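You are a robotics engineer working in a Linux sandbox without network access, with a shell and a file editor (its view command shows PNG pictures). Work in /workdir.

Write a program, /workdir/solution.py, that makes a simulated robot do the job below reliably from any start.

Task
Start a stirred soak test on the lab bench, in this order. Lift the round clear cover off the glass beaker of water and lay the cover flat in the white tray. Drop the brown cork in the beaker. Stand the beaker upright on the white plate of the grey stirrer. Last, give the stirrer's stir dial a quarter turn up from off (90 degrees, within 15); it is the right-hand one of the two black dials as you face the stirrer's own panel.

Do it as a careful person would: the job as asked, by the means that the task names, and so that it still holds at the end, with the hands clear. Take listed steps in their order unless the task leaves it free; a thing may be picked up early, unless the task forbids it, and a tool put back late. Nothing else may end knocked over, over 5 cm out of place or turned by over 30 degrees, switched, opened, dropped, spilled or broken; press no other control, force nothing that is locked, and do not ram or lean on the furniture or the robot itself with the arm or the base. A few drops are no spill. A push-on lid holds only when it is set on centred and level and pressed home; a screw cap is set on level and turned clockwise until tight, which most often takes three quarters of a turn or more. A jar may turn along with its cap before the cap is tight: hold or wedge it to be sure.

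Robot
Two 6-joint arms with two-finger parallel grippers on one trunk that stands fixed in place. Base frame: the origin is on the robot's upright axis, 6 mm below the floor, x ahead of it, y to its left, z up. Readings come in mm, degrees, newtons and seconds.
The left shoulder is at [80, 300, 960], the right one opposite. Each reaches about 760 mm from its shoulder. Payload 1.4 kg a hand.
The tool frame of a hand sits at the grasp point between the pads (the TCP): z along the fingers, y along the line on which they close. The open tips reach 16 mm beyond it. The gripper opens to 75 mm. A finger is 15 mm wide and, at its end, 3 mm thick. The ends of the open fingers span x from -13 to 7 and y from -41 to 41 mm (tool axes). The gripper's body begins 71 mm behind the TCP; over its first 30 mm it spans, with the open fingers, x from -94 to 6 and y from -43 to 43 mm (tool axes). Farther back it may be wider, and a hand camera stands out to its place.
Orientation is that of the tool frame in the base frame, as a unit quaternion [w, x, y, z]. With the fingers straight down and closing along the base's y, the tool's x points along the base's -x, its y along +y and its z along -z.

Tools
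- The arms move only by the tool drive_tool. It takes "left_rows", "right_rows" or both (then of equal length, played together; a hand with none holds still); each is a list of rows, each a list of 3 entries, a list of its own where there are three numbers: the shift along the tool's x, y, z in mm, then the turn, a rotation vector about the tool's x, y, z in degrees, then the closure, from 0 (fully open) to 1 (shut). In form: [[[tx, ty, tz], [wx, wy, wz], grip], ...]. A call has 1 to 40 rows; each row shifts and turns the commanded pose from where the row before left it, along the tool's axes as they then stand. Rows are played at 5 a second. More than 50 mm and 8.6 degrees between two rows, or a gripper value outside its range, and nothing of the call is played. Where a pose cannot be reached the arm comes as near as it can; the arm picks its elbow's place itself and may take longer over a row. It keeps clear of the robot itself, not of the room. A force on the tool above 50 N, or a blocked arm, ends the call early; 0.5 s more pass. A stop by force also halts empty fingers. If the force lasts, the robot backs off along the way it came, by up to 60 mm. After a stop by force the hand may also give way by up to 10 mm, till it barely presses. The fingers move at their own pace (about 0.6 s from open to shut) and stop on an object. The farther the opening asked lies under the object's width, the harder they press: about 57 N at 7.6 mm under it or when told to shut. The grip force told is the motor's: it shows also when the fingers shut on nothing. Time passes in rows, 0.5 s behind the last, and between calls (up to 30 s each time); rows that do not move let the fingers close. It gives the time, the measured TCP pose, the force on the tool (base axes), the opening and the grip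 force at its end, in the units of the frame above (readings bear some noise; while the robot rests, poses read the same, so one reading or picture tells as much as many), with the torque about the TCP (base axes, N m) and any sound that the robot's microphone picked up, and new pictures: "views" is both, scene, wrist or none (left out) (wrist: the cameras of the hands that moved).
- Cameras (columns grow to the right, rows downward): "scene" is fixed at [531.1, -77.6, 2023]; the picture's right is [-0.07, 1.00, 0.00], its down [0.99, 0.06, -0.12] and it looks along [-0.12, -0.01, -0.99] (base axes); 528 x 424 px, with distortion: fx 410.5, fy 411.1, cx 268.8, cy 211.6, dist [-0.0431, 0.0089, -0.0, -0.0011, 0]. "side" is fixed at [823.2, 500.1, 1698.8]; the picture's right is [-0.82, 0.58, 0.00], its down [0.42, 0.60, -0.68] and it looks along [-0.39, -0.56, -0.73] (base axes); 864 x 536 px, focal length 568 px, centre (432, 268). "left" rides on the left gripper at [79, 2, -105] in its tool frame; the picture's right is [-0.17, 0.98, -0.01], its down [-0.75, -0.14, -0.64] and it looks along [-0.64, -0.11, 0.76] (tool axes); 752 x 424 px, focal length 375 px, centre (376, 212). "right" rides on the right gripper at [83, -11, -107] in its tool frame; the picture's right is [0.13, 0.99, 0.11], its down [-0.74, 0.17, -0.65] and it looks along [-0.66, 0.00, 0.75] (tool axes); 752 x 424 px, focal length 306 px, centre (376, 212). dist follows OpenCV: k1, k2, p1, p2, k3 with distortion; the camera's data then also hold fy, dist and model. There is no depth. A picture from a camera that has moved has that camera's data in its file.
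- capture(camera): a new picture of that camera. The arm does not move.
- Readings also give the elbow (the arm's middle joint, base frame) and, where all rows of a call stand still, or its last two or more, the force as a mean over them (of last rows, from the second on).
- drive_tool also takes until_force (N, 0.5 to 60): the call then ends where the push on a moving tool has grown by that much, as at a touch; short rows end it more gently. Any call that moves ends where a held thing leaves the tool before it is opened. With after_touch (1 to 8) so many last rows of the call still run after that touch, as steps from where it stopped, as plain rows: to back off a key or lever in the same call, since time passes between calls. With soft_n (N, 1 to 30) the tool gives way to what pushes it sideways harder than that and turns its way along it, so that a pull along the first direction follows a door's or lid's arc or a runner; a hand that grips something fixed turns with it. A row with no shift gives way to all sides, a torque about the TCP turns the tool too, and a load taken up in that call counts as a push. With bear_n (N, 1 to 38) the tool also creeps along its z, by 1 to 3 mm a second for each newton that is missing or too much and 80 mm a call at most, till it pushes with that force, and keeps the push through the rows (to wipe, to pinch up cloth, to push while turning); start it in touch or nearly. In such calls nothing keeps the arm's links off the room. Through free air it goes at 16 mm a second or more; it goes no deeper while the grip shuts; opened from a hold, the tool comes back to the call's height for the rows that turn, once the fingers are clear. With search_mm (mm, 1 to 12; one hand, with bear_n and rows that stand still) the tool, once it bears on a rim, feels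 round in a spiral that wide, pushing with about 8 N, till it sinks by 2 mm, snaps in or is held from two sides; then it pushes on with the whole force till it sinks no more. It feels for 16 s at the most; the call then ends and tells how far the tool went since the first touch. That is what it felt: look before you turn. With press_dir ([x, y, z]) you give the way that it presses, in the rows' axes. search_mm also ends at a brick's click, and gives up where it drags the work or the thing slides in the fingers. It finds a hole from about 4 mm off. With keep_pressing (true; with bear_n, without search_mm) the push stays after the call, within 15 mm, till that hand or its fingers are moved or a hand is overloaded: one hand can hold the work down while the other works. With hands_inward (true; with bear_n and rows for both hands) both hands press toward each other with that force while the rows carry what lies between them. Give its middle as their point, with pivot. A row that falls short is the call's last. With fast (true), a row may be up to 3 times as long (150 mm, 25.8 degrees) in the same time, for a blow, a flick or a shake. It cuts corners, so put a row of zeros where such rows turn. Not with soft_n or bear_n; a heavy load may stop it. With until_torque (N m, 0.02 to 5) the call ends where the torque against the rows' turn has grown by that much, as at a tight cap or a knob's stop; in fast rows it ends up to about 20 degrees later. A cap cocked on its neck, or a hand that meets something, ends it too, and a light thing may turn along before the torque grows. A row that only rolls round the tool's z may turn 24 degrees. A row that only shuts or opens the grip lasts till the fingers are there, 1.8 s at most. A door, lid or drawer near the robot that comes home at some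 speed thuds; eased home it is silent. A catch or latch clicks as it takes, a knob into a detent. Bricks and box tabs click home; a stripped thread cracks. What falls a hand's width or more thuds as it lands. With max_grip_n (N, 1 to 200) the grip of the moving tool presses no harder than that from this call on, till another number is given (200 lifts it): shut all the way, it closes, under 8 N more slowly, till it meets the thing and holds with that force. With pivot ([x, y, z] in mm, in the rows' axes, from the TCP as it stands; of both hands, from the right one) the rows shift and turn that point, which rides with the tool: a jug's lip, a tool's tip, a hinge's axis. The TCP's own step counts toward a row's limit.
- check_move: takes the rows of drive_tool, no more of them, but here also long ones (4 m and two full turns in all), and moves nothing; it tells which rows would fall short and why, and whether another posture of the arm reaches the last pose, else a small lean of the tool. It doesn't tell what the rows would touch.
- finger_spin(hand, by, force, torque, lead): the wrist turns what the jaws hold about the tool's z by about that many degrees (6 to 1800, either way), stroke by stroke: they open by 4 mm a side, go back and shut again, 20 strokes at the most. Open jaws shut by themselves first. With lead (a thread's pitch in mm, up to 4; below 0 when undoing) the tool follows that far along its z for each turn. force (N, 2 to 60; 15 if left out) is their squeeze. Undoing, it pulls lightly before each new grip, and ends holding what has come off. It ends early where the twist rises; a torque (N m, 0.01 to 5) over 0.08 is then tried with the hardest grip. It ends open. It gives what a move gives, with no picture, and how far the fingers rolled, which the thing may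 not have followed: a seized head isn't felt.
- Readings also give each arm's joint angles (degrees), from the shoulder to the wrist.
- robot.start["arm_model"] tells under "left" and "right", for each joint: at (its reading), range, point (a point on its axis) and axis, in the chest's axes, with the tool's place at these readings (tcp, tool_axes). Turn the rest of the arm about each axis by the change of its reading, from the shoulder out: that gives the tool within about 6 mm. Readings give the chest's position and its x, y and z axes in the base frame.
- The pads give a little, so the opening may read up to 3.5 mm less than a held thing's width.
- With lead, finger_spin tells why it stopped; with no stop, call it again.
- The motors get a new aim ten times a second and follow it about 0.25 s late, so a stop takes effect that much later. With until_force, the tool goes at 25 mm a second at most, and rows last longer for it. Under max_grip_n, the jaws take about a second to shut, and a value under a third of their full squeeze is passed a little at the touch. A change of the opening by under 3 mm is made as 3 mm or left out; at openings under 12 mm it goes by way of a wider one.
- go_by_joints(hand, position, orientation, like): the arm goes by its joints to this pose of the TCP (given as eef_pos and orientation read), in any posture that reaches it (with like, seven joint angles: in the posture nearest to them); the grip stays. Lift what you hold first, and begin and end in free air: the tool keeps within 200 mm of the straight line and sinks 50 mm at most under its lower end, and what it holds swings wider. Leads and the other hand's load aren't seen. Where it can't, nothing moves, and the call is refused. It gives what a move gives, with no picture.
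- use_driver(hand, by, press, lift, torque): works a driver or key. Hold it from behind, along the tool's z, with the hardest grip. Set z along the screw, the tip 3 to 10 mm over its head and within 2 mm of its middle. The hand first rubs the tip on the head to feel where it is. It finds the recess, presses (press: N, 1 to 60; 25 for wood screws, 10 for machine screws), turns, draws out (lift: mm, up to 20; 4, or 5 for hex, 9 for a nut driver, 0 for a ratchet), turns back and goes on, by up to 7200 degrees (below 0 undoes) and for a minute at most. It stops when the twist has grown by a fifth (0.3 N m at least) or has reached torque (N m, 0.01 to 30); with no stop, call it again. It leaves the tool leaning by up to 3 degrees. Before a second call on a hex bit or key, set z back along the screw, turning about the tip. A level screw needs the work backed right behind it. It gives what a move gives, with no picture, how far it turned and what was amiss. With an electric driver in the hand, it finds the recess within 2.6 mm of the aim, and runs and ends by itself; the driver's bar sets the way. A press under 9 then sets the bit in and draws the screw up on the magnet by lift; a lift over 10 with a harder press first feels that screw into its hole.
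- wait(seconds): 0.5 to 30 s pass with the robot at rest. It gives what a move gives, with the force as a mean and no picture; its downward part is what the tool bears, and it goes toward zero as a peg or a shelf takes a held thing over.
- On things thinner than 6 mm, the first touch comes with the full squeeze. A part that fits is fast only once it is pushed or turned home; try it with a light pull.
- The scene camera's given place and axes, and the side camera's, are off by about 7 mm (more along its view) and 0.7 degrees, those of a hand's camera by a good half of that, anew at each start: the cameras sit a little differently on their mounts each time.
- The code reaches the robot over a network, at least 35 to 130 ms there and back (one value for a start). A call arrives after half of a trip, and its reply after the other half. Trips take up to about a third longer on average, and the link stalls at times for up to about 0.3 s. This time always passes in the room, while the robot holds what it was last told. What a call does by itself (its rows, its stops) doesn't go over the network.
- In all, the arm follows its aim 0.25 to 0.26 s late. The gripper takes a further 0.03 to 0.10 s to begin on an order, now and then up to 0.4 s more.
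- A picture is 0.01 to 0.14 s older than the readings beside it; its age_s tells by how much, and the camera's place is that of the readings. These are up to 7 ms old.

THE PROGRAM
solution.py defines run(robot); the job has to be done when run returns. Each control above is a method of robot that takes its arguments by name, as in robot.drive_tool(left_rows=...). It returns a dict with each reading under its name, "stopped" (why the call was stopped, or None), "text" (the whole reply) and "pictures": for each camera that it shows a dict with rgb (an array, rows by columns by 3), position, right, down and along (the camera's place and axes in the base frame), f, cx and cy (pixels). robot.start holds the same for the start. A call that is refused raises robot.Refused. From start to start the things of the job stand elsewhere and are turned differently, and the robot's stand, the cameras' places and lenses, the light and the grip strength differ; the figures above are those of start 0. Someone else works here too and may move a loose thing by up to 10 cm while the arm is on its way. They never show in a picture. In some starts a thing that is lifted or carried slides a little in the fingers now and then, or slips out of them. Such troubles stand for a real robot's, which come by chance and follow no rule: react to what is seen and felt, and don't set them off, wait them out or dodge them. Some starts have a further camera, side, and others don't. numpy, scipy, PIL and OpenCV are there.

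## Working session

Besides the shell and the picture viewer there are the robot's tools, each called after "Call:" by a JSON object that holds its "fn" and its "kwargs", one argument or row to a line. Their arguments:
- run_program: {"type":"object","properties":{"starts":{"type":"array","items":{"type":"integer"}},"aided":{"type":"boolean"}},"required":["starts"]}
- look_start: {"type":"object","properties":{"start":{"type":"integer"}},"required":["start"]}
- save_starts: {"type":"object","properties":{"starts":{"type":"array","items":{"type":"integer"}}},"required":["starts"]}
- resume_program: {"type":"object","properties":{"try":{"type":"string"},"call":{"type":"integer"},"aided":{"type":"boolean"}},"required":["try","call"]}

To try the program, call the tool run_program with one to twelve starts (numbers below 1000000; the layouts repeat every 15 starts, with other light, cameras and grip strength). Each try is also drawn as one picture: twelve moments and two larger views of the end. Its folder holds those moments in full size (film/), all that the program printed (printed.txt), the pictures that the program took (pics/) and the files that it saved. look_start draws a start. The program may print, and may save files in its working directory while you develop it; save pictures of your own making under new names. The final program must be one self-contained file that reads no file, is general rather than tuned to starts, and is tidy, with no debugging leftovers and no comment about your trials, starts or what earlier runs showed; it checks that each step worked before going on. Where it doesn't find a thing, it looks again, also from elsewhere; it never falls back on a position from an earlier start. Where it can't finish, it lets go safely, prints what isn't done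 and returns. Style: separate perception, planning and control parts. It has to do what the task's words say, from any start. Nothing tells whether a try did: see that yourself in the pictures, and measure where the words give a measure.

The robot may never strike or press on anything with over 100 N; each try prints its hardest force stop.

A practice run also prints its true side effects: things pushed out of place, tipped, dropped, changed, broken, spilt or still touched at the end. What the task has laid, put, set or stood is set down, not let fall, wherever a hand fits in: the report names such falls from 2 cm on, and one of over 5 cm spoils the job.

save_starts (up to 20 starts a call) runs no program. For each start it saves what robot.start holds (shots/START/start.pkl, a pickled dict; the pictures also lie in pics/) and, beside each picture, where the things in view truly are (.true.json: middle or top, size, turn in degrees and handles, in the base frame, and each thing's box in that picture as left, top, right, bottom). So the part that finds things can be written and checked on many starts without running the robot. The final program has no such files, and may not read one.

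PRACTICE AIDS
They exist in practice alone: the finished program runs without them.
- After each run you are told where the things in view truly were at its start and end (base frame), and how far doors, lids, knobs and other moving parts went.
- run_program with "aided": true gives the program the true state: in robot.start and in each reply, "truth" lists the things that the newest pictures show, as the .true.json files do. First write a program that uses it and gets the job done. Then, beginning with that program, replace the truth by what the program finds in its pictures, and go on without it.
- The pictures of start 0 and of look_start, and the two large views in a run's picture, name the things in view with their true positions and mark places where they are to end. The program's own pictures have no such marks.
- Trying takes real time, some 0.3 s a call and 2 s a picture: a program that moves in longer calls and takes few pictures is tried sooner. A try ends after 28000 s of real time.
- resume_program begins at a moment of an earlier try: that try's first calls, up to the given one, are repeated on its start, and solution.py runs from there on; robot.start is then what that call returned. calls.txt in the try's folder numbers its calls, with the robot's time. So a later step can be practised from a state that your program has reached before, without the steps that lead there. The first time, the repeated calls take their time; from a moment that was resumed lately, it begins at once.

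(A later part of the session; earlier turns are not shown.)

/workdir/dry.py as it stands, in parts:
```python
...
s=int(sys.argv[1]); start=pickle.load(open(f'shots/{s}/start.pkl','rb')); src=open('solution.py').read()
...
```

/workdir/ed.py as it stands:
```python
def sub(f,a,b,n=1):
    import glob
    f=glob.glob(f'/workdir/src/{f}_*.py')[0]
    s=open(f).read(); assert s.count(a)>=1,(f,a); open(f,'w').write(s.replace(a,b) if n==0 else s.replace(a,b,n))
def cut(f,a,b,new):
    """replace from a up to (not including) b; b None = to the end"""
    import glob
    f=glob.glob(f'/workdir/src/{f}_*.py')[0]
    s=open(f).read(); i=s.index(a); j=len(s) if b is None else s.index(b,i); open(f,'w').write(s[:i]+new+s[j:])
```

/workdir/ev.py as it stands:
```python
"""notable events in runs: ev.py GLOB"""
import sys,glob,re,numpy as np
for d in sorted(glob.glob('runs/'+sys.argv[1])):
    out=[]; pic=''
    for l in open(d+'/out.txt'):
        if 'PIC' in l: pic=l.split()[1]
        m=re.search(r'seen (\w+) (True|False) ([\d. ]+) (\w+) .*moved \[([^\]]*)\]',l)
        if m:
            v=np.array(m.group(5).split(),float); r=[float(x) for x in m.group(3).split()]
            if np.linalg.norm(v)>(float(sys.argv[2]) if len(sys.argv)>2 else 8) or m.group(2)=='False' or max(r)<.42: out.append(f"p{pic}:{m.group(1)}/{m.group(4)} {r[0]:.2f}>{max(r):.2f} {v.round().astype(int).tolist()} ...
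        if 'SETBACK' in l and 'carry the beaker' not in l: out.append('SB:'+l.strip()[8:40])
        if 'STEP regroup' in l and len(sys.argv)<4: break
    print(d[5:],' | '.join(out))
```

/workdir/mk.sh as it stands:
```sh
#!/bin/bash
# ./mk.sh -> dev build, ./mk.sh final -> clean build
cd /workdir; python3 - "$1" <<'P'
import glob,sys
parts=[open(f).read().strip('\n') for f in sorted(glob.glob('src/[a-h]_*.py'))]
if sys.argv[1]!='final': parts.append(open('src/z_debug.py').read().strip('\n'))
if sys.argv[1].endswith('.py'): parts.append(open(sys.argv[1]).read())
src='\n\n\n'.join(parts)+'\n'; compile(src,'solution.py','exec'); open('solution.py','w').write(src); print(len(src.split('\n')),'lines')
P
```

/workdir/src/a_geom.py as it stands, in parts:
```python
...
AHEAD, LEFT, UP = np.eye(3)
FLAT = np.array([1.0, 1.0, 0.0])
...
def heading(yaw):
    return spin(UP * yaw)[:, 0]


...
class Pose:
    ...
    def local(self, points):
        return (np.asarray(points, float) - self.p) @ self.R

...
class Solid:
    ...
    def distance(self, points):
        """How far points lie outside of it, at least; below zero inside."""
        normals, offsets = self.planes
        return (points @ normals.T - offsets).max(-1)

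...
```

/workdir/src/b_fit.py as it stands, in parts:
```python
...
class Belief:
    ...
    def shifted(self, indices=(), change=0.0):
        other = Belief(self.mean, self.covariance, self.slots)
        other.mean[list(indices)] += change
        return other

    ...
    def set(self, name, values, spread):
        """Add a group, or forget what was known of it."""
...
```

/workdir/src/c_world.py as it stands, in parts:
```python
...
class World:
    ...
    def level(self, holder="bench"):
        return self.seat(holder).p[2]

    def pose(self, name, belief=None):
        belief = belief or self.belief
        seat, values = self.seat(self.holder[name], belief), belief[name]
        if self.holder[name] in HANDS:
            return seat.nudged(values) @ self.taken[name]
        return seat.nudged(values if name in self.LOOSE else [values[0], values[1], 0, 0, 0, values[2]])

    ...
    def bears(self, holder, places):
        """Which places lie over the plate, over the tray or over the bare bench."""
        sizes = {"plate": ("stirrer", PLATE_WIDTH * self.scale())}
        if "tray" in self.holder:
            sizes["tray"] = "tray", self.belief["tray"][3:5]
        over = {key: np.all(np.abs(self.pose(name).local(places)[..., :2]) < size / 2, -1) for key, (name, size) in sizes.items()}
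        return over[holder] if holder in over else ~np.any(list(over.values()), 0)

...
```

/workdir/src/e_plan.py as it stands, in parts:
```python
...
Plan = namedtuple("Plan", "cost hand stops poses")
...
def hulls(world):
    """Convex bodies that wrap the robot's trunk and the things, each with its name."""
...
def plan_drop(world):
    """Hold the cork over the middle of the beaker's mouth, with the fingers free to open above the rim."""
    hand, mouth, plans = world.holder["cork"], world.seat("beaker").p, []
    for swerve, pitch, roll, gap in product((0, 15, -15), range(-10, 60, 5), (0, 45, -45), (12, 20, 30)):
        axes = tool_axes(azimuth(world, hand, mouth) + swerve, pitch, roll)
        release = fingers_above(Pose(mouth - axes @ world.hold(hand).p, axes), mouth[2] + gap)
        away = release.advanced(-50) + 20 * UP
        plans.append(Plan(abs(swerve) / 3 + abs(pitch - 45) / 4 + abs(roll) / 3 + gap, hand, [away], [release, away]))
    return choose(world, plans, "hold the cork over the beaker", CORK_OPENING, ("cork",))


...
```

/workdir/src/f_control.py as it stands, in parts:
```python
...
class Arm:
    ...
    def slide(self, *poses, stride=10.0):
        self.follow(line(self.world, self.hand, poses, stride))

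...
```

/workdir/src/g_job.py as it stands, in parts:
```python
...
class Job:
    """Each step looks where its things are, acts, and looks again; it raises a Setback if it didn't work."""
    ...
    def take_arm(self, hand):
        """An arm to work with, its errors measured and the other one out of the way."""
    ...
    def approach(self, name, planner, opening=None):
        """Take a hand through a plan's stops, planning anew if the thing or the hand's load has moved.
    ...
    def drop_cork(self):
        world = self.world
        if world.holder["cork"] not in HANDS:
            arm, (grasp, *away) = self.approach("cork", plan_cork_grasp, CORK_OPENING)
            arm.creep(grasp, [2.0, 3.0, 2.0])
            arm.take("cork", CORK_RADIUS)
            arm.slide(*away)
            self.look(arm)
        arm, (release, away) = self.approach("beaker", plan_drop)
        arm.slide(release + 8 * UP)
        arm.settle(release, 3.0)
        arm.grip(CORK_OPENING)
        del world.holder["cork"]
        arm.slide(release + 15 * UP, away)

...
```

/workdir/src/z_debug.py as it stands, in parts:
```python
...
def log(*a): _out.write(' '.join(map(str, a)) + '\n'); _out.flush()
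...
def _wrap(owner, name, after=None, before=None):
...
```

Call:
{"fn": "run_program", "kwargs": {
  "starts": [30,39,40,0,42,43,44,35],
  "aided": true
}}

```text
start 30: the program ran to its end; ended at 279 s after 142 calls; force stops 0; side effects: none; picture: runs/012_start30/film.png
truly, at the start (base frame, mm): sample pot lid middle [644.0, -151.0, 1038.0], turned -174.0 degrees; white weighing tray top [582.0, -381.0, 939.0], turned 99.0 degrees; agglomerate cork middle [606.0, 256.0, 947.0], turned 173.0 degrees; lab beaker middle [646.0, -151.0, 985.0], turned -174.0 degrees; plate top [698.0, 51.0, 1040.0], turned -98.0 degrees; stirrer plate stir dial middle [527.0, 28.0, 987.0], turned to 0.0 degrees (shut 0.0, open 180.0); stirrer plate heat dial middle [541.0, 122.0, 987.0], turned to 270.0 degrees (shut 270.0, open 0.0); lab bottle middle [618.0, 432.0, 1003.0], turned -48.0 degrees; weighing tray middle [582.0, -381.0, 951.0], turned 99.0 degrees; wet bench left drawer middle [693.0, 346.0, 816.0], slid to 0.0 (shut 0.0, open 350.0); wet bench right drawer middle [613.0, -313.0, 816.0], slid to -0.0 (shut 0.0, open 350.0); cap middle [618.0, 432.0, 1064.0], turned -48.0 degrees; water jug middle [490.0, -572.0, 1012.0], turned -57.0 degrees; stirrer plate middle [682.0, 53.0, 988.0], turned -98.0 degrees
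truly, at the end (base frame, mm): sample pot lid middle [586.0, -383.0, 942.0], turned 161.0 degrees; white weighing tray top [582.0, -381.0, 939.0], turned 99.0 degrees; agglomerate cork middle [677.0, 58.0, 1068.0], turned -4.0 degrees; lab beaker middle [675.0, 60.0, 1091.0], turned -156.0 degrees; plate top [698.0, 51.0, 1040.0], turned -98.0 degrees; stirrer plate stir dial middle [527.0, 28.0, 987.0], turned to 90.2 degrees (shut 0.0, open 180.0); water jug middle [490.0, -572.0, 1012.0], turned -57.0 degrees; stirrer plate heat dial middle [541.0, 122.0, 987.0], turned to 270.0 degrees (shut 270.0, open 0.0); weighing tray middle [582.0, -381.0, 951.0], turned 99.0 degrees; cap middle [618.0, 432.0, 1064.0], turned -48.0 degrees; lab bottle middle [618.0, 432.0, 1003.0], turned -48.0 degrees
truly, parts that move: stirrer plate stir dial turns from 0 (shut) to 180 (open) degrees: 0 at the start, 0 to 90.5 on the way, 90.2 at the end; stirrer plate heat dial turns from 270 (shut) to 0 (open) degrees: 270 at the start, 270 to 270 on the way, 270 at the end; wet bench left drawer slides from 0 (shut) to 350 (open) mm: 0 at the start, 0 to 0 on the way, 0 at the end; wet bench right drawer slides from 0 (shut) to 350 (open) mm: -0 at the start, -0 to -0 on the way, -0 at the end; lab balance tare button slides from 0 (shut) to 2 (open) mm: -0 at the start, -0 to -0 on the way, -0 at the end; lab balance side door slides from 0 (shut) to 114 (open) mm: 0 at the start, 0 to 0 on the way, 0 at the end
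The soak test is running.

start 39: the program ran to its end; ended at 220 s after 108 calls; force stops 0; side effects: none; picture: runs/012_start39/film.png
truly, at the start (base frame, mm): sample pot lid middle [644.0, -41.0, 1039.0], turned -163.0 degrees; white weighing tray top [666.0, -257.0, 939.0], turned 67.0 degrees; agglomerate cork middle [576.0, 361.0, 948.0], turned -179.0 degrees; lab beaker middle [646.0, -40.0, 986.0], turned -163.0 degrees; plate top [722.0, 162.0, 1041.0], turned -89.0 degrees; stirrer plate stir dial middle [556.0, 112.0, 988.0], turned to 0.0 degrees (shut 0.0, open 180.0); stirrer plate heat dial middle [555.0, 207.0, 988.0], turned to 270.0 degrees (shut 270.0, open 0.0); lab bottle middle [559.0, 525.0, 1002.0], turned -102.0 degrees; weighing tray middle [666.0, -257.0, 951.0], turned 67.0 degrees; wet bench right drawer middle [664.0, -205.0, 815.0], slid to -0.0 (shut 0.0, open 352.0); cap middle [559.0, 525.0, 1062.0], turned -102.0 degrees; wet bench left drawer middle [650.0, 464.0, 815.0], slid to 0.0 (shut 0.0, open 352.0); water jug middle [659.0, -518.0, 1017.0], turned -46.0 degrees; stirrer plate middle [705.0, 162.0, 988.0], turned -89.0 degrees
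truly, at the end (base frame, mm): sample pot lid middle [671.0, -256.0, 942.0], turned 177.0 degrees; white weighing tray top [666.0, -257.0, 939.0], turned 67.0 degrees; agglomerate cork middle [697.0, 169.0, 1069.0], turned -43.0 degrees; lab beaker middle [697.0, 168.0, 1092.0], turned -162.0 degrees; plate top [722.0, 162.0, 1041.0], turned -89.0 degrees; stirrer plate stir dial middle [556.0, 112.0, 988.0], turned to 90.1 degrees (shut 0.0, open 180.0); stirrer plate heat dial middle [555.0, 207.0, 988.0], turned to 270.0 degrees (shut 270.0, open 0.0); cap middle [559.0, 525.0, 1062.0], turned -102.0 degrees; lab bottle middle [559.0, 525.0, 1002.0], turned -102.0 degrees
truly, parts that move: stirrer plate stir dial turns from 0 (shut) to 180 (open) degrees: 0 at the start, 0 to 90.2 on the way, 90.1 at the end; stirrer plate heat dial turns from 270 (shut) to 0 (open) degrees: 270 at the start, 270 to 270 on the way, 270 at the end; wet bench right drawer slides from 0 (shut) to 352 (open) mm: -0 at the start, -0 to -0 on the way, -0 at the end; wet bench left drawer slides from 0 (shut) to 352 (open) mm: 0 at the start, 0 to 0 on the way, 0 at the end; lab balance tare button slides from 0 (shut) to 2 (open) mm: -0 at the start, -0 to -0 on the way, -0 at the end; lab balance side door slides from 0 (shut) to 115 (open) mm: 0 at the start, 0 to 0 on the way, 0 at the end
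The soak test is running.

start 40: the program ran to its end; ended at 214 s after 111 calls; force stops 0; side effects: none; picture: runs/012_start40/film.png
truly, at the start (base frame, mm): sample pot lid middle [636.0, 12.0, 948.0], turned 164.0 degrees; white weighing tray top [610.0, -145.0, 858.0], turned 1.0 degrees; agglomerate cork middle [582.0, 372.0, 865.0], turned 176.0 degrees; lab beaker middle [638.0, 11.0, 899.0], turned 164.0 degrees; plate top [689.0, 195.0, 950.0], turned -84.0 degrees; stirrer plate stir dial middle [543.0, 135.0, 901.0], turned to 0.0 degrees (shut 0.0, open 180.0); stirrer plate heat dial middle [534.0, 222.0, 901.0], turned to 270.0 degrees (shut 270.0, open 0.0); water jug middle [540.0, -456.0, 923.0], turned -49.0 degrees; weighing tray middle [610.0, -145.0, 869.0], turned 1.0 degrees; stirrer plate middle [674.0, 193.0, 902.0], turned -84.0 degrees; wet bench right drawer middle [620.0, -148.0, 744.0], slid to 0.0 (shut 0.0, open 320.0); lab bottle middle [587.0, 531.0, 917.0], turned -69.0 degrees; cap middle [587.0, 531.0, 973.0], turned -69.0 degrees; wet bench left drawer middle [657.0, 460.0, 744.0], slid to 0.0 (shut 0.0, open 320.0)
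truly, at the end (base frame, mm): sample pot lid middle [614.0, -144.0, 860.0], turned 151.0 degrees; white weighing tray top [610.0, -145.0, 858.0], turned 1.0 degrees; agglomerate cork middle [693.0, 193.0, 976.0], turned 143.0 degrees; lab beaker middle [693.0, 191.0, 996.0], turned 152.0 degrees; plate top [689.0, 195.0, 950.0], turned -84.0 degrees; stirrer plate stir dial middle [543.0, 135.0, 901.0], turned to 89.7 degrees (shut 0.0, open 180.0); stirrer plate heat dial middle [534.0, 222.0, 901.0], turned to 270.0 degrees (shut 270.0, open 0.0); water jug middle [540.0, -456.0, 923.0], turned -49.0 degrees; cap middle [587.0, 531.0, 973.0], turned -69.0 degrees
truly, parts that move: stirrer plate stir dial turns from 0 (shut) to 180 (open) degrees: 0 at the start, 0 to 90 on the way, 89.7 at the end; stirrer plate heat dial turns from 270 (shut) to 0 (open) degrees: 270 at the start, 270 to 270 on the way, 270 at the end; wet bench right drawer slides from 0 (shut) to 320 (open) mm: 0 at the start, 0 to 0 on the way, 0 at the end; wet bench left drawer slides from 0 (shut) to 320 (open) mm: 0 at the start, 0 to 0 on the way, 0 at the end; lab balance tare button slides from 0 (shut) to 2 (open) mm: -0 at the start, -0 to -0 on the way, -0 at the end; lab balance side door slides from 0 (shut) to 104 (open) mm: 0 at the start, 0 to 0 on the way, 0 at the end
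The soak test is running.

start 0: the program ran to its end; ended at 234 s after 121 calls; force stops 0; side effects: none; picture: runs/012_start0/film.png
truly, at the start (base frame, mm): sample pot lid middle [644.0, -151.0, 1038.0], turned -174.0 degrees; white weighing tray top [582.0, -381.0, 939.0], turned 99.0 degrees; agglomerate cork middle [606.0, 256.0, 947.0], turned 173.0 degrees; lab beaker middle [646.0, -151.0, 985.0], turned -174.0 degrees; plate top [698.0, 51.0, 1040.0], turned -98.0 degrees; stirrer plate stir dial middle [527.0, 28.0, 987.0], turned to 0.0 degrees (shut 0.0, open 180.0); stirrer plate heat dial middle [541.0, 122.0, 987.0], turned to 270.0 degrees (shut 270.0, open 0.0); lab bottle middle [618.0, 432.0, 1003.0], turned -48.0 degrees; weighing tray middle [582.0, -381.0, 951.0], turned 99.0 degrees; wet bench left drawer middle [693.0, 346.0, 816.0], slid to 0.0 (shut 0.0, open 350.0); wet bench right drawer middle [613.0, -313.0, 816.0], slid to -0.0 (shut 0.0, open 350.0); cap middle [618.0, 432.0, 1064.0], turned -48.0 degrees; water jug middle [490.0, -572.0, 1012.0], turned -57.0 degrees; stirrer plate middle [682.0, 53.0, 988.0], turned -98.0 degrees; sponge middle [675.0, 632.0, 952.0]
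truly, at the end (base frame, mm): sample pot lid middle [590.0, -383.0, 942.0], turned 161.0 degrees; white weighing tray top [582.0, -381.0, 939.0], turned 99.0 degrees; agglomerate cork middle [681.0, 58.0, 1068.0], turned -32.0 degrees; lab beaker middle [685.0, 55.0, 1091.0], turned -157.0 degrees; plate top [698.0, 51.0, 1040.0], turned -98.0 degrees; stirrer plate stir dial middle [527.0, 28.0, 987.0], turned to 90.0 degrees (shut 0.0, open 180.0); water jug middle [490.0, -572.0, 1012.0], turned -57.0 degrees; stirrer plate heat dial middle [541.0, 122.0, 987.0], turned to 270.0 degrees (shut 270.0, open 0.0); weighing tray middle [582.0, -381.0, 951.0], turned 99.0 degrees; cap middle [618.0, 432.0, 1064.0], turned -48.0 degrees; lab bottle middle [618.0, 432.0, 1003.0], turned -48.0 degrees
truly, parts that move: stirrer plate stir dial turns from 0 (shut) to 180 (open) degrees: 0 at the start, 0 to 90.4 on the way, 90 at the end; stirrer plate heat dial turns from 270 (shut) to 0 (open) degrees: 270 at the start, 270 to 270 on the way, 270 at the end; wet bench left drawer slides from 0 (shut) to 350 (open) mm: 0 at the start, 0 to 0 on the way, 0 at the end; wet bench right drawer slides from 0 (shut) to 350 (open) mm: -0 at the start, -0 to -0 on the way, -0 at the end; lab balance tare button slides from 0 (shut) to 2 (open) mm: -0 at the start, -0 to -0 on the way, -0 at the end; lab balance side door slides from 0 (shut) to 114 (open) mm: 0 at the start, 0 to 0 on the way, 0 at the end
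The soak test is running.

start 42: the program ran to its end; ended at 211 s after 107 calls; force stops 0; side effects: none; picture: runs/012_start42/film.png
truly, at the start (base frame, mm): sample pot lid middle [668.0, 83.0, 919.0], turned -160.0 degrees; white weighing tray top [709.0, -160.0, 831.0], turned 0.0 degrees; agglomerate cork middle [557.0, 439.0, 838.0], turned -174.0 degrees; lab beaker middle [669.0, 84.0, 872.0], turned -160.0 degrees; plate top [678.0, 273.0, 922.0], turned -73.0 degrees; stirrer plate stir dial middle [548.0, 190.0, 874.0], turned to 0.0 degrees (shut 0.0, open 180.0); stirrer plate heat dial middle [524.0, 271.0, 874.0], turned to 270.0 degrees (shut 270.0, open 0.0); stirrer plate middle [664.0, 269.0, 874.0], turned -73.0 degrees; water jug middle [700.0, -338.0, 893.0], turned -49.0 degrees; lab bottle middle [539.0, 587.0, 889.0], turned -143.0 degrees; cap middle [539.0, 587.0, 944.0], turned -143.0 degrees; weighing tray middle [709.0, -160.0, 841.0], turned 0.0 degrees; wet bench left drawer middle [615.0, 535.0, 720.0], slid to 0.0 (shut 0.0, open 313.0); soak jar middle [652.0, -566.0, 878.0], turned -109.0 degrees; wet bench right drawer middle [676.0, -57.0, 720.0], slid to -0.0 (shut 0.0, open 313.0)
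truly, at the end (base frame, mm): sample pot lid middle [713.0, -158.0, 833.0], turned -180.0 degrees; white weighing tray top [709.0, -160.0, 831.0], turned 0.0 degrees; agglomerate cork middle [681.0, 271.0, 947.0], turned 141.0 degrees; lab beaker middle [680.0, 272.0, 966.0], turned -173.0 degrees; plate top [678.0, 273.0, 922.0], turned -73.0 degrees; stirrer plate stir dial middle [548.0, 190.0, 874.0], turned to 90.2 degrees (shut 0.0, open 180.0); stirrer plate heat dial middle [524.0, 271.0, 874.0], turned to 270.0 degrees (shut 270.0, open 0.0); cap middle [539.0, 587.0, 944.0], turned -143.0 degrees
truly, parts that move: stirrer plate stir dial turns from 0 (shut) to 180 (open) degrees: 0 at the start, 0 to 90.6 on the way, 90.2 at the end; stirrer plate heat dial turns from 270 (shut) to 0 (open) degrees: 270 at the start, 270 to 270 on the way, 270 at the end; wet bench left drawer slides from 0 (shut) to 313 (open) mm: 0 at the start, 0 to 0 on the way, 0 at the end; wet bench right drawer slides from 0 (shut) to 313 (open) mm: -0 at the start, -0 to -0 on the way, -0 at the end; lab balance tare button slides from 0 (shut) to 2 (open) mm: -0 at the start, -0 to -0 on the way, -0 at the end; lab balance side door slides from 0 (shut) to 102 (open) mm: 0 at the start, 0 to 0 on the way, 0 at the end
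The soak test is running.

start 43: the program ran to its end; ended at 244 s after 115 calls; force stops 0; side effects: none; picture: runs/012_start43/film.png
truly, at the start (base frame, mm): sample pot lid middle [648.0, -3.0, 953.0], turned -171.0 degrees; white weighing tray top [613.0, -185.0, 862.0], turned -102.0 degrees; agglomerate cork middle [552.0, 353.0, 869.0], turned -176.0 degrees; lab beaker middle [650.0, -3.0, 904.0], turned -171.0 degrees; plate top [675.0, 190.0, 955.0], turned -82.0 degrees; stirrer plate stir dial middle [530.0, 127.0, 906.0], turned to 0.0 degrees (shut 0.0, open 180.0); stirrer plate heat dial middle [518.0, 214.0, 906.0], turned to 270.0 degrees (shut 270.0, open 0.0); weighing tray middle [613.0, -185.0, 873.0], turned -102.0 degrees; water jug middle [631.0, -388.0, 937.0], turned -72.0 degrees; lab bottle middle [542.0, 516.0, 929.0], turned -89.0 degrees; cap middle [542.0, 516.0, 993.0], turned -89.0 degrees; stirrer plate middle [661.0, 188.0, 907.0], turned -82.0 degrees; wet bench left drawer middle [615.0, 451.0, 747.0], slid to 0.0 (shut 0.0, open 323.0); wet bench right drawer middle [659.0, -162.0, 747.0], slid to -0.0 (shut 0.0, open 323.0)
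truly, at the end (base frame, mm): sample pot lid middle [622.0, -185.0, 864.0], turned 174.0 degrees; white weighing tray top [613.0, -185.0, 862.0], turned -102.0 degrees; agglomerate cork middle [673.0, 193.0, 981.0], turned -28.0 degrees; lab beaker middle [682.0, 188.0, 1002.0], turned -165.0 degrees; plate top [675.0, 190.0, 955.0], turned -82.0 degrees; stirrer plate stir dial middle [530.0, 127.0, 906.0], turned to 90.2 degrees (shut 0.0, open 180.0); stirrer plate heat dial middle [518.0, 214.0, 906.0], turned to 270.0 degrees (shut 270.0, open 0.0); cap middle [542.0, 516.0, 993.0], turned -89.0 degrees; lab bottle middle [542.0, 516.0, 929.0], turned -89.0 degrees; water jug middle [631.0, -388.0, 937.0], turned -72.0 degrees
truly, parts that move: stirrer plate stir dial turns from 0 (shut) to 180 (open) degrees: 0 at the start, 0 to 90.4 on the way, 90.2 at the end; stirrer plate heat dial turns from 270 (shut) to 0 (open) degrees: 270 at the start, 270 to 270 on the way, 270 at the end; wet bench left drawer slides from 0 (shut) to 323 (open) mm: 0 at the start, 0 to 0 on the way, 0 at the end; wet bench right drawer slides from 0 (shut) to 323 (open) mm: -0 at the start, -0 to -0 on the way, -0 at the end; lab balance tare button slides from 0 (shut) to 2 (open) mm: -0 at the start, -0 to -0 on the way, -0 at the end; lab balance side door slides from 0 (shut) to 105 (open) mm: 0 at the start, 0 to 0 on the way, 0 at the end
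Setback: the left arm can't reach along a line
The soak test is running.

start 44: the program ran to its end; ended at 211 s after 106 calls; force stops 0; side effects: none; picture: runs/012_start44/film.png
truly, at the start (base frame, mm): sample pot lid middle [512.0, -480.0, 938.0], turned 115.0 degrees; white weighing tray top [359.0, -622.0, 848.0], turned -51.0 degrees; agglomerate cork middle [745.0, -195.0, 856.0], turned 128.0 degrees; lab beaker middle [512.0, -482.0, 890.0], turned 115.0 degrees; plate top [667.0, -386.0, 941.0], turned -155.0 degrees; stirrer plate stir dial middle [565.0, -267.0, 892.0], turned to 0.0 degrees (shut 0.0, open 180.0); water jug middle [171.0, -733.0, 920.0], turned -93.0 degrees; weighing tray middle [359.0, -622.0, 859.0], turned -51.0 degrees; wet bench right drawer middle [384.0, -566.0, 736.0], slid to 0.0 (shut 0.0, open 318.0); lab balance tare button middle [385.0, -809.0, 903.0], slid to -0.0 (shut 0.0, open 2.0); soak jar middle [-79.0, -821.0, 898.0], turned -156.0 degrees; soak jar middle [-18.0, -914.0, 898.0], turned -180.0 degrees; soak jar middle [61.0, -984.0, 898.0], turned -168.0 degrees
truly, at the end (base frame, mm): sample pot lid middle [367.0, -625.0, 851.0], turned 108.0 degrees; white weighing tray top [359.0, -622.0, 848.0], turned -51.0 degrees; agglomerate cork middle [675.0, -388.0, 966.0], turned 157.0 degrees; lab beaker middle [671.0, -387.0, 986.0], turned 130.0 degrees; plate top [667.0, -386.0, 941.0], turned -155.0 degrees; stirrer plate stir dial middle [565.0, -267.0, 892.0], turned to 90.3 degrees (shut 0.0, open 180.0)
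truly, parts that move: stirrer plate stir dial turns from 0 (shut) to 180 (open) degrees: 0 at the start, 0 to 90.6 on the way, 90.3 at the end; wet bench right drawer slides from 0 (shut) to 318 (open) mm: 0 at the start, 0 to 0 on the way, 0 at the end; lab balance tare button slides from 0 (shut) to 2 (open) mm: -0 at the start, -0 to -0 on the way, -0 at the end; stirrer plate heat dial turns from 270 (shut) to 0 (open) degrees: 270 at the start, 270 to 270 on the way, 270 at the end; lab balance side door slides from 0 (shut) to 104 (open) mm: 0 at the start, 0 to 0 on the way, 0 at the end; wet bench left drawer slides from 0 (shut) to 318 (open) mm: 0 at the start, 0 to 0 on the way, 0 at the end
The soak test is running.

start 35: the program ran to its end; ended at 220 s after 107 calls; force stops 0; side effects: none; picture: runs/012_start35/film.png
truly, at the start (base frame, mm): sample pot lid middle [506.0, -473.0, 941.0], turned 152.0 degrees; white weighing tray top [354.0, -518.0, 851.0], turned -43.0 degrees; agglomerate cork middle [704.0, -159.0, 859.0], turned 136.0 degrees; lab beaker middle [508.0, -474.0, 893.0], turned 152.0 degrees; plate top [659.0, -365.0, 944.0], turned -153.0 degrees; stirrer plate stir dial middle [553.0, -250.0, 895.0], turned to 0.0 degrees (shut 0.0, open 180.0); water jug middle [215.0, -689.0, 915.0], turned -128.0 degrees; weighing tray middle [354.0, -518.0, 861.0], turned -43.0 degrees; wet bench right drawer middle [395.0, -574.0, 739.0], slid to 0.0 (shut 0.0, open 318.0); lab balance tare button middle [428.0, -814.0, 906.0], slid to -0.0 (shut 0.0, open 2.0); soak jar middle [-27.0, -885.0, 899.0], turned -179.0 degrees
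truly, at the end (base frame, mm): sample pot lid middle [360.0, -521.0, 854.0], turned 99.0 degrees; white weighing tray top [354.0, -518.0, 851.0], turned -43.0 degrees; agglomerate cork middle [661.0, -367.0, 969.0], turned -157.0 degrees; lab beaker middle [663.0, -366.0, 989.0], turned -165.0 degrees; plate top [659.0, -365.0, 944.0], turned -153.0 degrees; stirrer plate stir dial middle [553.0, -250.0, 895.0], turned to 90.0 degrees (shut 0.0, open 180.0); weighing tray middle [354.0, -518.0, 861.0], turned -43.0 degrees; water jug middle [215.0, -689.0, 915.0], turned -128.0 degrees
truly, parts that move: stirrer plate stir dial turns from 0 (shut) to 180 (open) degrees: 0 at the start, 0 to 90.1 on the way, 90 at the end; wet bench right drawer slides from 0 (shut) to 318 (open) mm: 0 at the start, 0 to 0 on the way, 0 at the end; lab balance tare button slides from 0 (shut) to 2 (open) mm: -0 at the start, -0 to -0 on the way, -0 at the end; stirrer plate heat dial turns from 270 (shut) to 0 (open) degrees: 270 at the start, 270 to 270 on the way, 270 at the end; lab balance side door slides from 0 (shut) to 104 (open) mm: 0 at the start, 0 to 0 on the way, 0 at the end; wet bench left drawer slides from 0 (shut) to 318 (open) mm: 0 at the start, 0 to 0 on the way, 0 at the end
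The soak test is running.
```

```bash
cd /workdir && python3 ev.py '012*'; grep END runs/012*/out.txt | cut -c6-60; grep -B7 -A22 "along a line" runs/012_start43/out.txt | grep -v 'anchors\|lead' | sed -E 's/ +/ /g; s/ F \[[^]]*\]//' | cut -c1-140
```

```text
012_start0 p12:cover/tray 0.74>0.74 [8,-3,0]
012_start30 
012_start35 p12:cover/right 0.37>0.37 [0,2,0]
012_start39 
012_start40 
012_start42 
012_start43 p14:cover/tray 0.68>0.68 [8,3,0] | SB:the left arm can't reach along a
012_start44 
012_start0/out.txt:END calls 121 real 496 clock 233.1
012_start30/out.txt:END calls 142 real 625 clock 278.6
012_start35/out.txt:END calls 107 real 481 clock 219.4
012_start39/out.txt:END calls 108 real 444 clock 218.9
012_start40/out.txt:END calls 111 real 452 clock 213.5
012_start42/out.txt:END calls 107 real 420 clock 210.0
012_start43/out.txt:END calls 115 real 505 clock 243.0
012_start44/out.txt:END calls 106 real 441 clock 209.6
 PIC 19 left call 52 t 116 agglomerate_cork [613, 19, 1024] 89
 seen cork True 0.84 left [ 610.7 14.9 1023. ] tilt 37.9 moved [ 1. -0.7 0. ] in tool [-1.2 -0.7 11.2]
 seen beaker True 0.50 0.67 0.69 bench [651.2 -8.7 855.9] tilt 0.0 moved [ 6.6 -3.5 0. ] in tool [109.5 -2.5 144.6] dia 68.2
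 l n7 at [644.1 -3.1 984.3] miss [0.7 0.8 0.6] [28. 60. 24. 40. 91. -1.]
 l n2 at [642.8 -5.5 975.2] miss [-0.4 -1.8 -0.1]
 l GRIP 64.0 -> 64.3 0.0 shift [-0.6 -0.3 -4.3]
 SETBACK the left arm can't reach along a line
STEP regroup call 55 real 250
 PLAN draw back left c3 y-0 p40 r1 0.0s
 l n7 at [ 594.3 14.6 1009.5] miss [ -7.6 -1. -10.2] [29. 43. 47. 37. 91. -1.]
 l n21 at [ 256.1 300.6 1132.1] miss [-2.1 2.4 2.9] [ -1. -26. 88. 82. 90. -1.]
 zero left [0.3 0. 0.1 0.1 0.1 0.2] [ 0.4 -0.3 0.3 0.3 0.1 0.5] None
 l GRIP 75.0 -> 75.0 0.0 shift [-1.3 -0.1 -0.3]
 r GRIP 75.0 -> 74.9 0.0 shift [-0.4 0.2 0.3]
 PIC 20 scene call 61 t 133 agglomerate_cork [655, -5, 884] 90
 PIC 21 side call 62 t 133
 PIC 22 left call 63 t 133
 PIC 23 right call 64 t 133
 seen stirrer True 0.80 bench [672.4 187.9 855.8] tilt 0.0 moved [-0. -0.2 -0. ] dials [-0.]
```

```bash
cd /workdir && cat > /tmp/e1.py <<'E'
import sys; sys.path.insert(0,'/workdir')
from ed import *
sub('e','''        plans.append(Plan(abs(swerve) / 3 + abs(pitch - 45) / 4 + abs(roll) / 3 + gap, hand, [away], [release, away]))''','''        cost = abs(swerve) / 3 + abs(pitch - 45) / 4 + abs(roll) / 3 + gap
        plans.append(Plan(cost, hand, [away], [release, release + 10 * UP, away]))''')
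sub('g','''        arm, (release, away) = self.approach("beaker", plan_drop)
        arm.slide(release + 8 * UP)''','''        arm, (release, above, away) = self.approach("beaker", plan_drop)
        arm.slide(above)''')
sub('g','arm.slide(release + 15 * UP, away)','arm.slide(above, away)')
E
python3 /tmp/e1.py
cat > inj_move.py <<'E'
# dev: no side camera; each target is believed to be 60-100 mm from where it is
def _noside(b, r, s, *a): s.fixed = ['scene']
_wrap(Eyes, '__init__', _noside)
_done = set(); _ap = Job.approach
def _approach(s, name, planner, opening=None):
    w = s.world; key = name, planner.__name__
    if key not in _done and name != 'stirrer':
        _done.add(key); rnd = _S.setdefault('rnd', np.random.default_rng(int(abs(w.mounts['left'].p[1]) * 1e4)))
        s.take_arm(planner(w).hand); keep = w.belief
        for _ in range(40):
            d = rnd.uniform(40, 100) * heading(rnd.uniform(0, 360)); w.belief = keep.shifted(keep.slots[name][:2], d[:2])
            pts = np.vstack([x.points for n, x in hulls(w) if n == name]) * FLAT + (w.level() + 20) * UP
            if w.pose('edge').local(pts)[:, 0].min() > 10 and all(x.distance(pts).min() > 15 for n, x in hulls(w) if n not in (name, 'edge', 'cover')) and (name == 'tray' or w.bears('bench', pts).all()):
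                try: planner(w); log('  INJECT', name, d); break
                except Setback: pass
        else: w.belief = keep
    return _ap(s, name, planner, opening)
Job.approach = _approach
E
./mk.sh inj_move.py && N=1 python3 dry.py 4; grep INJECT /tmp/dry/out.txt
```

```text
1911 lines
The soak test is running.
END calls 96 real 19 clock 0.0

  INJECT beaker [61.8 -2.   0. ]
  INJECT tray [63.9  7.4  0. ]
  INJECT cork [45.8  8.6  0. ]
  INJECT beaker [-67.8   7.9   0. ]
  INJECT beaker [ 78.4 -28.8   0. ]
```

Call:
{"fn": "run_program", "kwargs": {
  "starts": [46,47,48,51,53,55],
  "aided": true
}}

```text
start 46: the program ran to its end; ended at 309 s after 137 calls; force stops 0; side effects: none; picture: runs/013_start46/film.png
truly, at the start (base frame, mm): sample pot lid middle [658.0, -138.0, 933.0], turned -169.0 degrees; white weighing tray top [531.0, -255.0, 843.0], turned 80.0 degrees; agglomerate cork middle [584.0, 228.0, 851.0], turned -180.0 degrees; lab beaker middle [660.0, -138.0, 885.0], turned -169.0 degrees; plate top [695.0, 48.0, 935.0], turned -102.0 degrees; stirrer plate stir dial middle [539.0, 36.0, 887.0], turned to 0.0 degrees (shut 0.0, open 180.0); weighing tray middle [531.0, -255.0, 853.0], turned 80.0 degrees; lab bottle middle [567.0, 391.0, 907.0], turned -90.0 degrees; cap middle [567.0, 391.0, 967.0], turned -90.0 degrees; stirrer plate heat dial middle [557.0, 120.0, 887.0], turned to 270.0 degrees (shut 270.0, open 0.0); water jug middle [613.0, -507.0, 906.0], turned -35.0 degrees; wet bench right drawer middle [653.0, -283.0, 731.0], slid to 0.0 (shut 0.0, open 317.0); wet bench left drawer middle [652.0, 319.0, 731.0], slid to 0.0 (shut 0.0, open 317.0); sponge middle [598.0, 564.0, 855.0]; stirrer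 plate middle [680.0, 51.0, 887.0], turned -102.0 degrees; measuring cylinder middle [775.0, 507.0, 959.0], turned 171.0 degrees
truly, at the end (base frame, mm): sample pot lid middle [538.0, -255.0, 845.0], turned 163.0 degrees; white weighing tray top [531.0, -255.0, 843.0], turned 80.0 degrees; agglomerate cork middle [667.0, 41.0, 961.0], turned -30.0 degrees; lab beaker middle [673.0, 37.0, 980.0], turned -174.0 degrees; plate top [694.0, 48.0, 935.0], turned -102.0 degrees; stirrer plate stir dial middle [539.0, 35.0, 887.0], turned to 89.8 degrees (shut 0.0, open 180.0); cap middle [567.0, 391.0, 967.0], turned -90.0 degrees; weighing tray middle [531.0, -255.0, 853.0], turned 80.0 degrees; lab bottle middle [567.0, 391.0, 907.0], turned -90.0 degrees; stirrer plate heat dial middle [556.0, 120.0, 887.0], turned to 270.0 degrees (shut 270.0, open 0.0)
truly, parts that move: stirrer plate stir dial turns from 0 (shut) to 180 (open) degrees: 0 at the start, 0 to 89.8 on the way, 89.8 at the end; stirrer plate heat dial turns from 270 (shut) to 0 (open) degrees: 270 at the start, 270 to 270 on the way, 270 at the end; wet bench right drawer slides from 0 (shut) to 317 (open) mm: 0 at the start, 0 to 0 on the way, 0 at the end; wet bench left drawer slides from 0 (shut) to 317 (open) mm: 0 at the start, 0 to 0 on the way, 0 at the end; lab balance tare button slides from 0 (shut) to 2 (open) mm: -0 at the start, -0 to -0 on the way, -0 at the end; lab balance side door slides from 0 (shut) to 103 (open) mm: 0 at the start, 0 to 0 on the way, 0 at the end
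The soak test is running.

start 47: the program ran to its end; ended at 234 s after 120 calls; force stops 0; side effects: none; picture: runs/013_start47/film.png
truly, at the start (base frame, mm): sample pot lid middle [651.0, 130.0, 923.0], turned -167.0 degrees; white weighing tray top [611.0, -62.0, 836.0], turned 180.0 degrees; agglomerate cork middle [546.0, 491.0, 843.0], turned -174.0 degrees; lab beaker middle [653.0, 130.0, 876.0], turned -167.0 degrees; plate top [674.0, 312.0, 925.0], turned -84.0 degrees; stirrer plate stir dial middle [532.0, 256.0, 878.0], turned to 0.0 degrees (shut 0.0, open 180.0); stirrer plate heat dial middle [524.0, 339.0, 878.0], turned to 270.0 degrees (shut 270.0, open 0.0); stirrer plate middle [659.0, 310.0, 879.0], turned -84.0 degrees; water jug middle [681.0, -223.0, 904.0], turned -79.0 degrees; soak jar middle [624.0, -517.0, 888.0], turned -107.0 degrees; weighing tray middle [611.0, -62.0, 847.0], turned 180.0 degrees; lab bottle middle [531.0, 630.0, 891.0], turned -110.0 degrees; cap middle [531.0, 630.0, 944.0], turned -110.0 degrees; wet bench left drawer middle [604.0, 585.0, 726.0], slid to 0.0 (shut 0.0, open 310.0); wet bench right drawer middle [662.0, -1.0, 726.0], slid to -0.0 (shut 0.0, open 310.0)
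truly, at the end (base frame, mm): sample pot lid middle [619.0, -62.0, 838.0], turned -178.0 degrees; white weighing tray top [611.0, -62.0, 836.0], turned 180.0 degrees; agglomerate cork middle [677.0, 315.0, 950.0], turned 161.0 degrees; lab beaker middle [678.0, 310.0, 970.0], turned -159.0 degrees; plate top [674.0, 312.0, 925.0], turned -84.0 degrees; stirrer plate stir dial middle [532.0, 256.0, 878.0], turned to 90.0 degrees (shut 0.0, open 180.0); stirrer plate heat dial middle [524.0, 339.0, 878.0], turned to 270.0 degrees (shut 270.0, open 0.0)
truly, parts that move: stirrer plate stir dial turns from 0 (shut) to 180 (open) degrees: 0 at the start, 0 to 90 on the way, 90 at the end; stirrer plate heat dial turns from 270 (shut) to 0 (open) degrees: 270 at the start, 270 to 270 on the way, 270 at the end; wet bench left drawer slides from 0 (shut) to 310 (open) mm: 0 at the start, 0 to 0 on the way, 0 at the end; wet bench right drawer slides from 0 (shut) to 310 (open) mm: -0 at the start, -0 to -0 on the way, -0 at the end; lab balance tare button slides from 0 (shut) to 2 (open) mm: -0 at the start, -0 to -0 on the way, -0 at the end; lab balance side door slides from 0 (shut) to 101 (open) mm: 0 at the start, 0 to 0 on the way, 0 at the end
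The soak test is running.

start 48: the program ran to its end; ended at 228 s after 123 calls; force stops 0; side effects: none; picture: runs/013_start48/film.png
truly, at the start (base frame, mm): sample pot lid middle [489.0, -512.0, 1059.0], turned 146.0 degrees; white weighing tray top [258.0, -638.0, 958.0], turned -119.0 degrees; agglomerate cork middle [680.0, -145.0, 967.0], turned 140.0 degrees; lab beaker middle [491.0, -513.0, 1005.0], turned 146.0 degrees; plate top [637.0, -387.0, 1062.0], turned -137.0 degrees; stirrer plate stir dial middle [486.0, -297.0, 1008.0], turned to 0.0 degrees (shut 0.0, open 180.0); weighing tray middle [258.0, -638.0, 970.0], turned -119.0 degrees; wet bench right drawer middle [373.0, -638.0, 833.0], slid to -0.0 (shut 0.0, open 357.0); water jug middle [120.0, -807.0, 1031.0], turned 177.0 degrees; stirrer plate heat dial middle [556.0, -231.0, 1008.0], turned to 270.0 degrees (shut 270.0, open 0.0); stirrer plate middle [625.0, -374.0, 1008.0], turned -137.0 degrees
truly, at the end (base frame, mm): sample pot lid middle [266.0, -635.0, 961.0], turned 116.0 degrees; white weighing tray top [258.0, -638.0, 958.0], turned -119.0 degrees; agglomerate cork middle [631.0, -386.0, 1091.0], turned 178.0 degrees; lab beaker middle [635.0, -390.0, 1113.0], turned 162.0 degrees; plate top [637.0, -387.0, 1062.0], turned -137.0 degrees; stirrer plate stir dial middle [486.0, -297.0, 1008.0], turned to 89.9 degrees (shut 0.0, open 180.0); stirrer plate heat dial middle [556.0, -231.0, 1008.0], turned to 270.0 degrees (shut 270.0, open 0.0); weighing tray middle [258.0, -638.0, 970.0], turned -119.0 degrees; stirrer plate middle [625.0, -374.0, 1008.0], turned -137.0 degrees
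truly, parts that move: stirrer plate stir dial turns from 0 (shut) to 180 (open) degrees: 0 at the start, 0 to 89.9 on the way, 89.9 at the end; wet bench right drawer slides from 0 (shut) to 357 (open) mm: -0 at the start, -0 to -0 on the way, -0 at the end; stirrer plate heat dial turns from 270 (shut) to 0 (open) degrees: 270 at the start, 270 to 270 on the way, 270 at the end; lab balance tare button slides from 0 (shut) to 2 (open) mm: -0 at the start, -0 to -0 on the way, -0 at the end; lab balance side door slides from 0 (shut) to 116 (open) mm: 0 at the start, 0 to 0 on the way, 0 at the end; wet bench left drawer slides from 0 (shut) to 357 (open) mm: 0 at the start, 0 to 0 on the way, 0 at the end
The soak test is running.

start 51: the program ran to its end; ended at 293 s after 140 calls; force stops 0; side effects: none; picture: runs/013_start51/film.png
truly, at the start (base frame, mm): sample pot lid middle [664.0, -49.0, 1009.0], turned 167.0 degrees; white weighing tray top [653.0, -326.0, 912.0], turned -15.0 degrees; agglomerate cork middle [620.0, 354.0, 920.0], turned 175.0 degrees; lab beaker middle [666.0, -49.0, 958.0], turned 167.0 degrees; plate top [716.0, 146.0, 1012.0], turned -110.0 degrees; stirrer plate stir dial middle [547.0, 159.0, 960.0], turned to 0.0 degrees (shut 0.0, open 180.0); stirrer plate heat dial middle [580.0, 247.0, 960.0], turned to 270.0 degrees (shut 270.0, open 0.0); weighing tray middle [653.0, -326.0, 923.0], turned -15.0 degrees; water jug middle [560.0, -499.0, 981.0], turned -84.0 degrees; wet bench right drawer middle [646.0, -206.0, 791.0], slid to 0.0 (shut 0.0, open 344.0); lab bottle middle [619.0, 518.0, 975.0], turned -98.0 degrees; cap middle [619.0, 518.0, 1035.0], turned -98.0 degrees; stirrer plate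 middle [701.0, 152.0, 960.0], turned -110.0 degrees; wet bench left drawer middle [703.0, 446.0, 791.0], slid to 0.0 (shut 0.0, open 344.0)
truly, at the end (base frame, mm): sample pot lid middle [658.0, -325.0, 915.0], turned 141.0 degrees; white weighing tray top [653.0, -326.0, 912.0], turned -15.0 degrees; agglomerate cork middle [694.0, 148.0, 1040.0], turned 179.0 degrees; lab beaker middle [697.0, 149.0, 1061.0], turned -176.0 degrees; plate top [716.0, 146.0, 1012.0], turned -110.0 degrees; stirrer plate stir dial middle [547.0, 159.0, 960.0], turned to 90.0 degrees (shut 0.0, open 180.0); stirrer plate heat dial middle [579.0, 247.0, 960.0], turned to 270.0 degrees (shut 270.0, open 0.0); water jug middle [560.0, -499.0, 981.0], turned -84.0 degrees; cap middle [619.0, 518.0, 1035.0], turned -98.0 degrees
truly, parts that move: stirrer plate stir dial turns from 0 (shut) to 180 (open) degrees: 0 at the start, 0 to 90.1 on the way, 90 at the end; stirrer plate heat dial turns from 270 (shut) to 0 (open) degrees: 270 at the start, 270 to 270 on the way, 270 at the end; wet bench right drawer slides from 0 (shut) to 344 (open) mm: 0 at the start, 0 to 0 on the way, 0 at the end; wet bench left drawer slides from 0 (shut) to 344 (open) mm: 0 at the start, 0 to 0 on the way, 0 at the end; lab balance tare button slides from 0 (shut) to 2 (open) mm: -0 at the start, -0 to -0 on the way, -0 at the end; lab balance side door slides from 0 (shut) to 112 (open) mm: 0 at the start, 0 to 0 on the way, 0 at the end
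Setback: no hand has the reach and the room to carry the beaker
The soak test is running.

start 53: the program ran to its end; ended at 248 s after 118 calls; force stops 0; side effects: none; picture: runs/013_start53/film.png
truly, at the start (base frame, mm): sample pot lid middle [488.0, -419.0, 926.0], turned 140.0 degrees; white weighing tray top [352.0, -585.0, 838.0], turned -64.0 degrees; agglomerate cork middle [703.0, -132.0, 845.0], turned 134.0 degrees; lab beaker middle [489.0, -420.0, 879.0], turned 140.0 degrees; plate top [660.0, -339.0, 928.0], turned -133.0 degrees; stirrer plate stir dial middle [523.0, -269.0, 881.0], turned to 0.0 degrees (shut 0.0, open 180.0); water jug middle [137.0, -663.0, 901.0], turned -105.0 degrees; weighing tray middle [352.0, -585.0, 849.0], turned -64.0 degrees; wet bench right drawer middle [389.0, -531.0, 728.0], slid to -0.0 (shut 0.0, open 312.0); lab balance tare button middle [415.0, -768.0, 892.0], slid to -0.0 (shut 0.0, open 2.0); soak jar middle [-42.0, -824.0, 883.0], turned 178.0 degrees; soak jar middle [33.0, -915.0, 883.0], turned -106.0 degrees; soak jar middle [107.0, -986.0, 883.0], turned -135.0 degrees; balance pan middle [525.0, -798.0, 922.0], turned -145.0 degrees
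truly, at the end (base frame, mm): sample pot lid middle [357.0, -590.0, 841.0], turned 144.0 degrees; white weighing tray top [353.0, -585.0, 838.0], turned -64.0 degrees; agglomerate cork middle [667.0, -338.0, 953.0], turned -169.0 degrees; lab beaker middle [661.0, -341.0, 973.0], turned 153.0 degrees; plate top [660.0, -339.0, 928.0], turned -133.0 degrees; stirrer plate stir dial middle [523.0, -269.0, 881.0], turned to 89.9 degrees (shut 0.0, open 180.0); stirrer plate heat dial middle [581.0, -207.0, 881.0], turned to 270.0 degrees (shut 270.0, open 0.0); weighing tray middle [353.0, -585.0, 849.0], turned -64.0 degrees
truly, parts that move: stirrer plate stir dial turns from 0 (shut) to 180 (open) degrees: 0 at the start, 0 to 89.9 on the way, 89.9 at the end; wet bench right drawer slides from 0 (shut) to 312 (open) mm: -0 at the start, -0 to -0 on the way, -0 at the end; lab balance tare button slides from 0 (shut) to 2 (open) mm: -0 at the start, -0 to -0 on the way, -0 at the end; stirrer plate heat dial turns from 270 (shut) to 0 (open) degrees: 270 at the start, 270 to 270 on the way, 270 at the end; lab balance side door slides from 0 (shut) to 102 (open) mm: 0 at the start, 0 to 0 on the way, 0 at the end; wet bench left drawer slides from 0 (shut) to 312 (open) mm: 0 at the start, 0 to 0 on the way, 0 at the end
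The soak test is running.

start 55: the program ran to its end; ended at 257 s after 125 calls; force stops 0; side effects: none; picture: runs/013_start55/film.png
truly, at the start (base frame, mm): sample pot lid middle [636.0, 12.0, 948.0], turned 164.0 degrees; white weighing tray top [610.0, -145.0, 858.0], turned 1.0 degrees; agglomerate cork middle [582.0, 372.0, 865.0], turned 176.0 degrees; lab beaker middle [638.0, 11.0, 899.0], turned 164.0 degrees; plate top [689.0, 195.0, 950.0], turned -84.0 degrees; stirrer plate stir dial middle [543.0, 135.0, 901.0], turned to 0.0 degrees (shut 0.0, open 180.0); stirrer plate heat dial middle [534.0, 222.0, 901.0], turned to 270.0 degrees (shut 270.0, open 0.0); water jug middle [540.0, -456.0, 923.0], turned -49.0 degrees; weighing tray middle [610.0, -145.0, 869.0], turned 1.0 degrees; stirrer plate middle [674.0, 193.0, 902.0], turned -84.0 degrees; wet bench right drawer middle [620.0, -148.0, 744.0], slid to -0.0 (shut 0.0, open 320.0); lab bottle middle [587.0, 531.0, 917.0], turned -69.0 degrees; cap middle [587.0, 531.0, 973.0], turned -69.0 degrees; wet bench left drawer middle [657.0, 460.0, 744.0], slid to 0.0 (shut 0.0, open 320.0); soak jar middle [499.0, -659.0, 905.0], turned -80.0 degrees; lab balance tare button middle [803.0, -309.0, 913.0], slid to -0.0 (shut 0.0, open 2.0)
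truly, at the end (base frame, mm): sample pot lid middle [619.0, -144.0, 860.0], turned 154.0 degrees; white weighing tray top [610.0, -145.0, 858.0], turned 1.0 degrees; agglomerate cork middle [692.0, 191.0, 976.0], turned 141.0 degrees; lab beaker middle [693.0, 192.0, 996.0], turned 152.0 degrees; plate top [689.0, 195.0, 950.0], turned -84.0 degrees; stirrer plate stir dial middle [543.0, 135.0, 901.0], turned to 90.2 degrees (shut 0.0, open 180.0); stirrer plate heat dial middle [534.0, 222.0, 901.0], turned to 270.0 degrees (shut 270.0, open 0.0); water jug middle [540.0, -456.0, 923.0], turned -49.0 degrees; cap middle [587.0, 531.0, 973.0], turned -69.0 degrees
truly, parts that move: stirrer plate stir dial turns from 0 (shut) to 180 (open) degrees: 0 at the start, 0 to 90.4 on the way, 90.2 at the end; stirrer plate heat dial turns from 270 (shut) to 0 (open) degrees: 270 at the start, 270 to 270 on the way, 270 at the end; wet bench right drawer slides from 0 (shut) to 320 (open) mm: -0 at the start, -0 to -0 on the way, -0 at the end; wet bench left drawer slides from 0 (shut) to 320 (open) mm: 0 at the start, 0 to 0 on the way, 0 at the end; lab balance tare button slides from 0 (shut) to 2 (open) mm: -0 at the start, -0 to -0 on the way, -0 at the end; lab balance side door slides from 0 (shut) to 104 (open) mm: 0 at the start, 0 to 0 on the way, 0 at the end
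The soak test is running.
```

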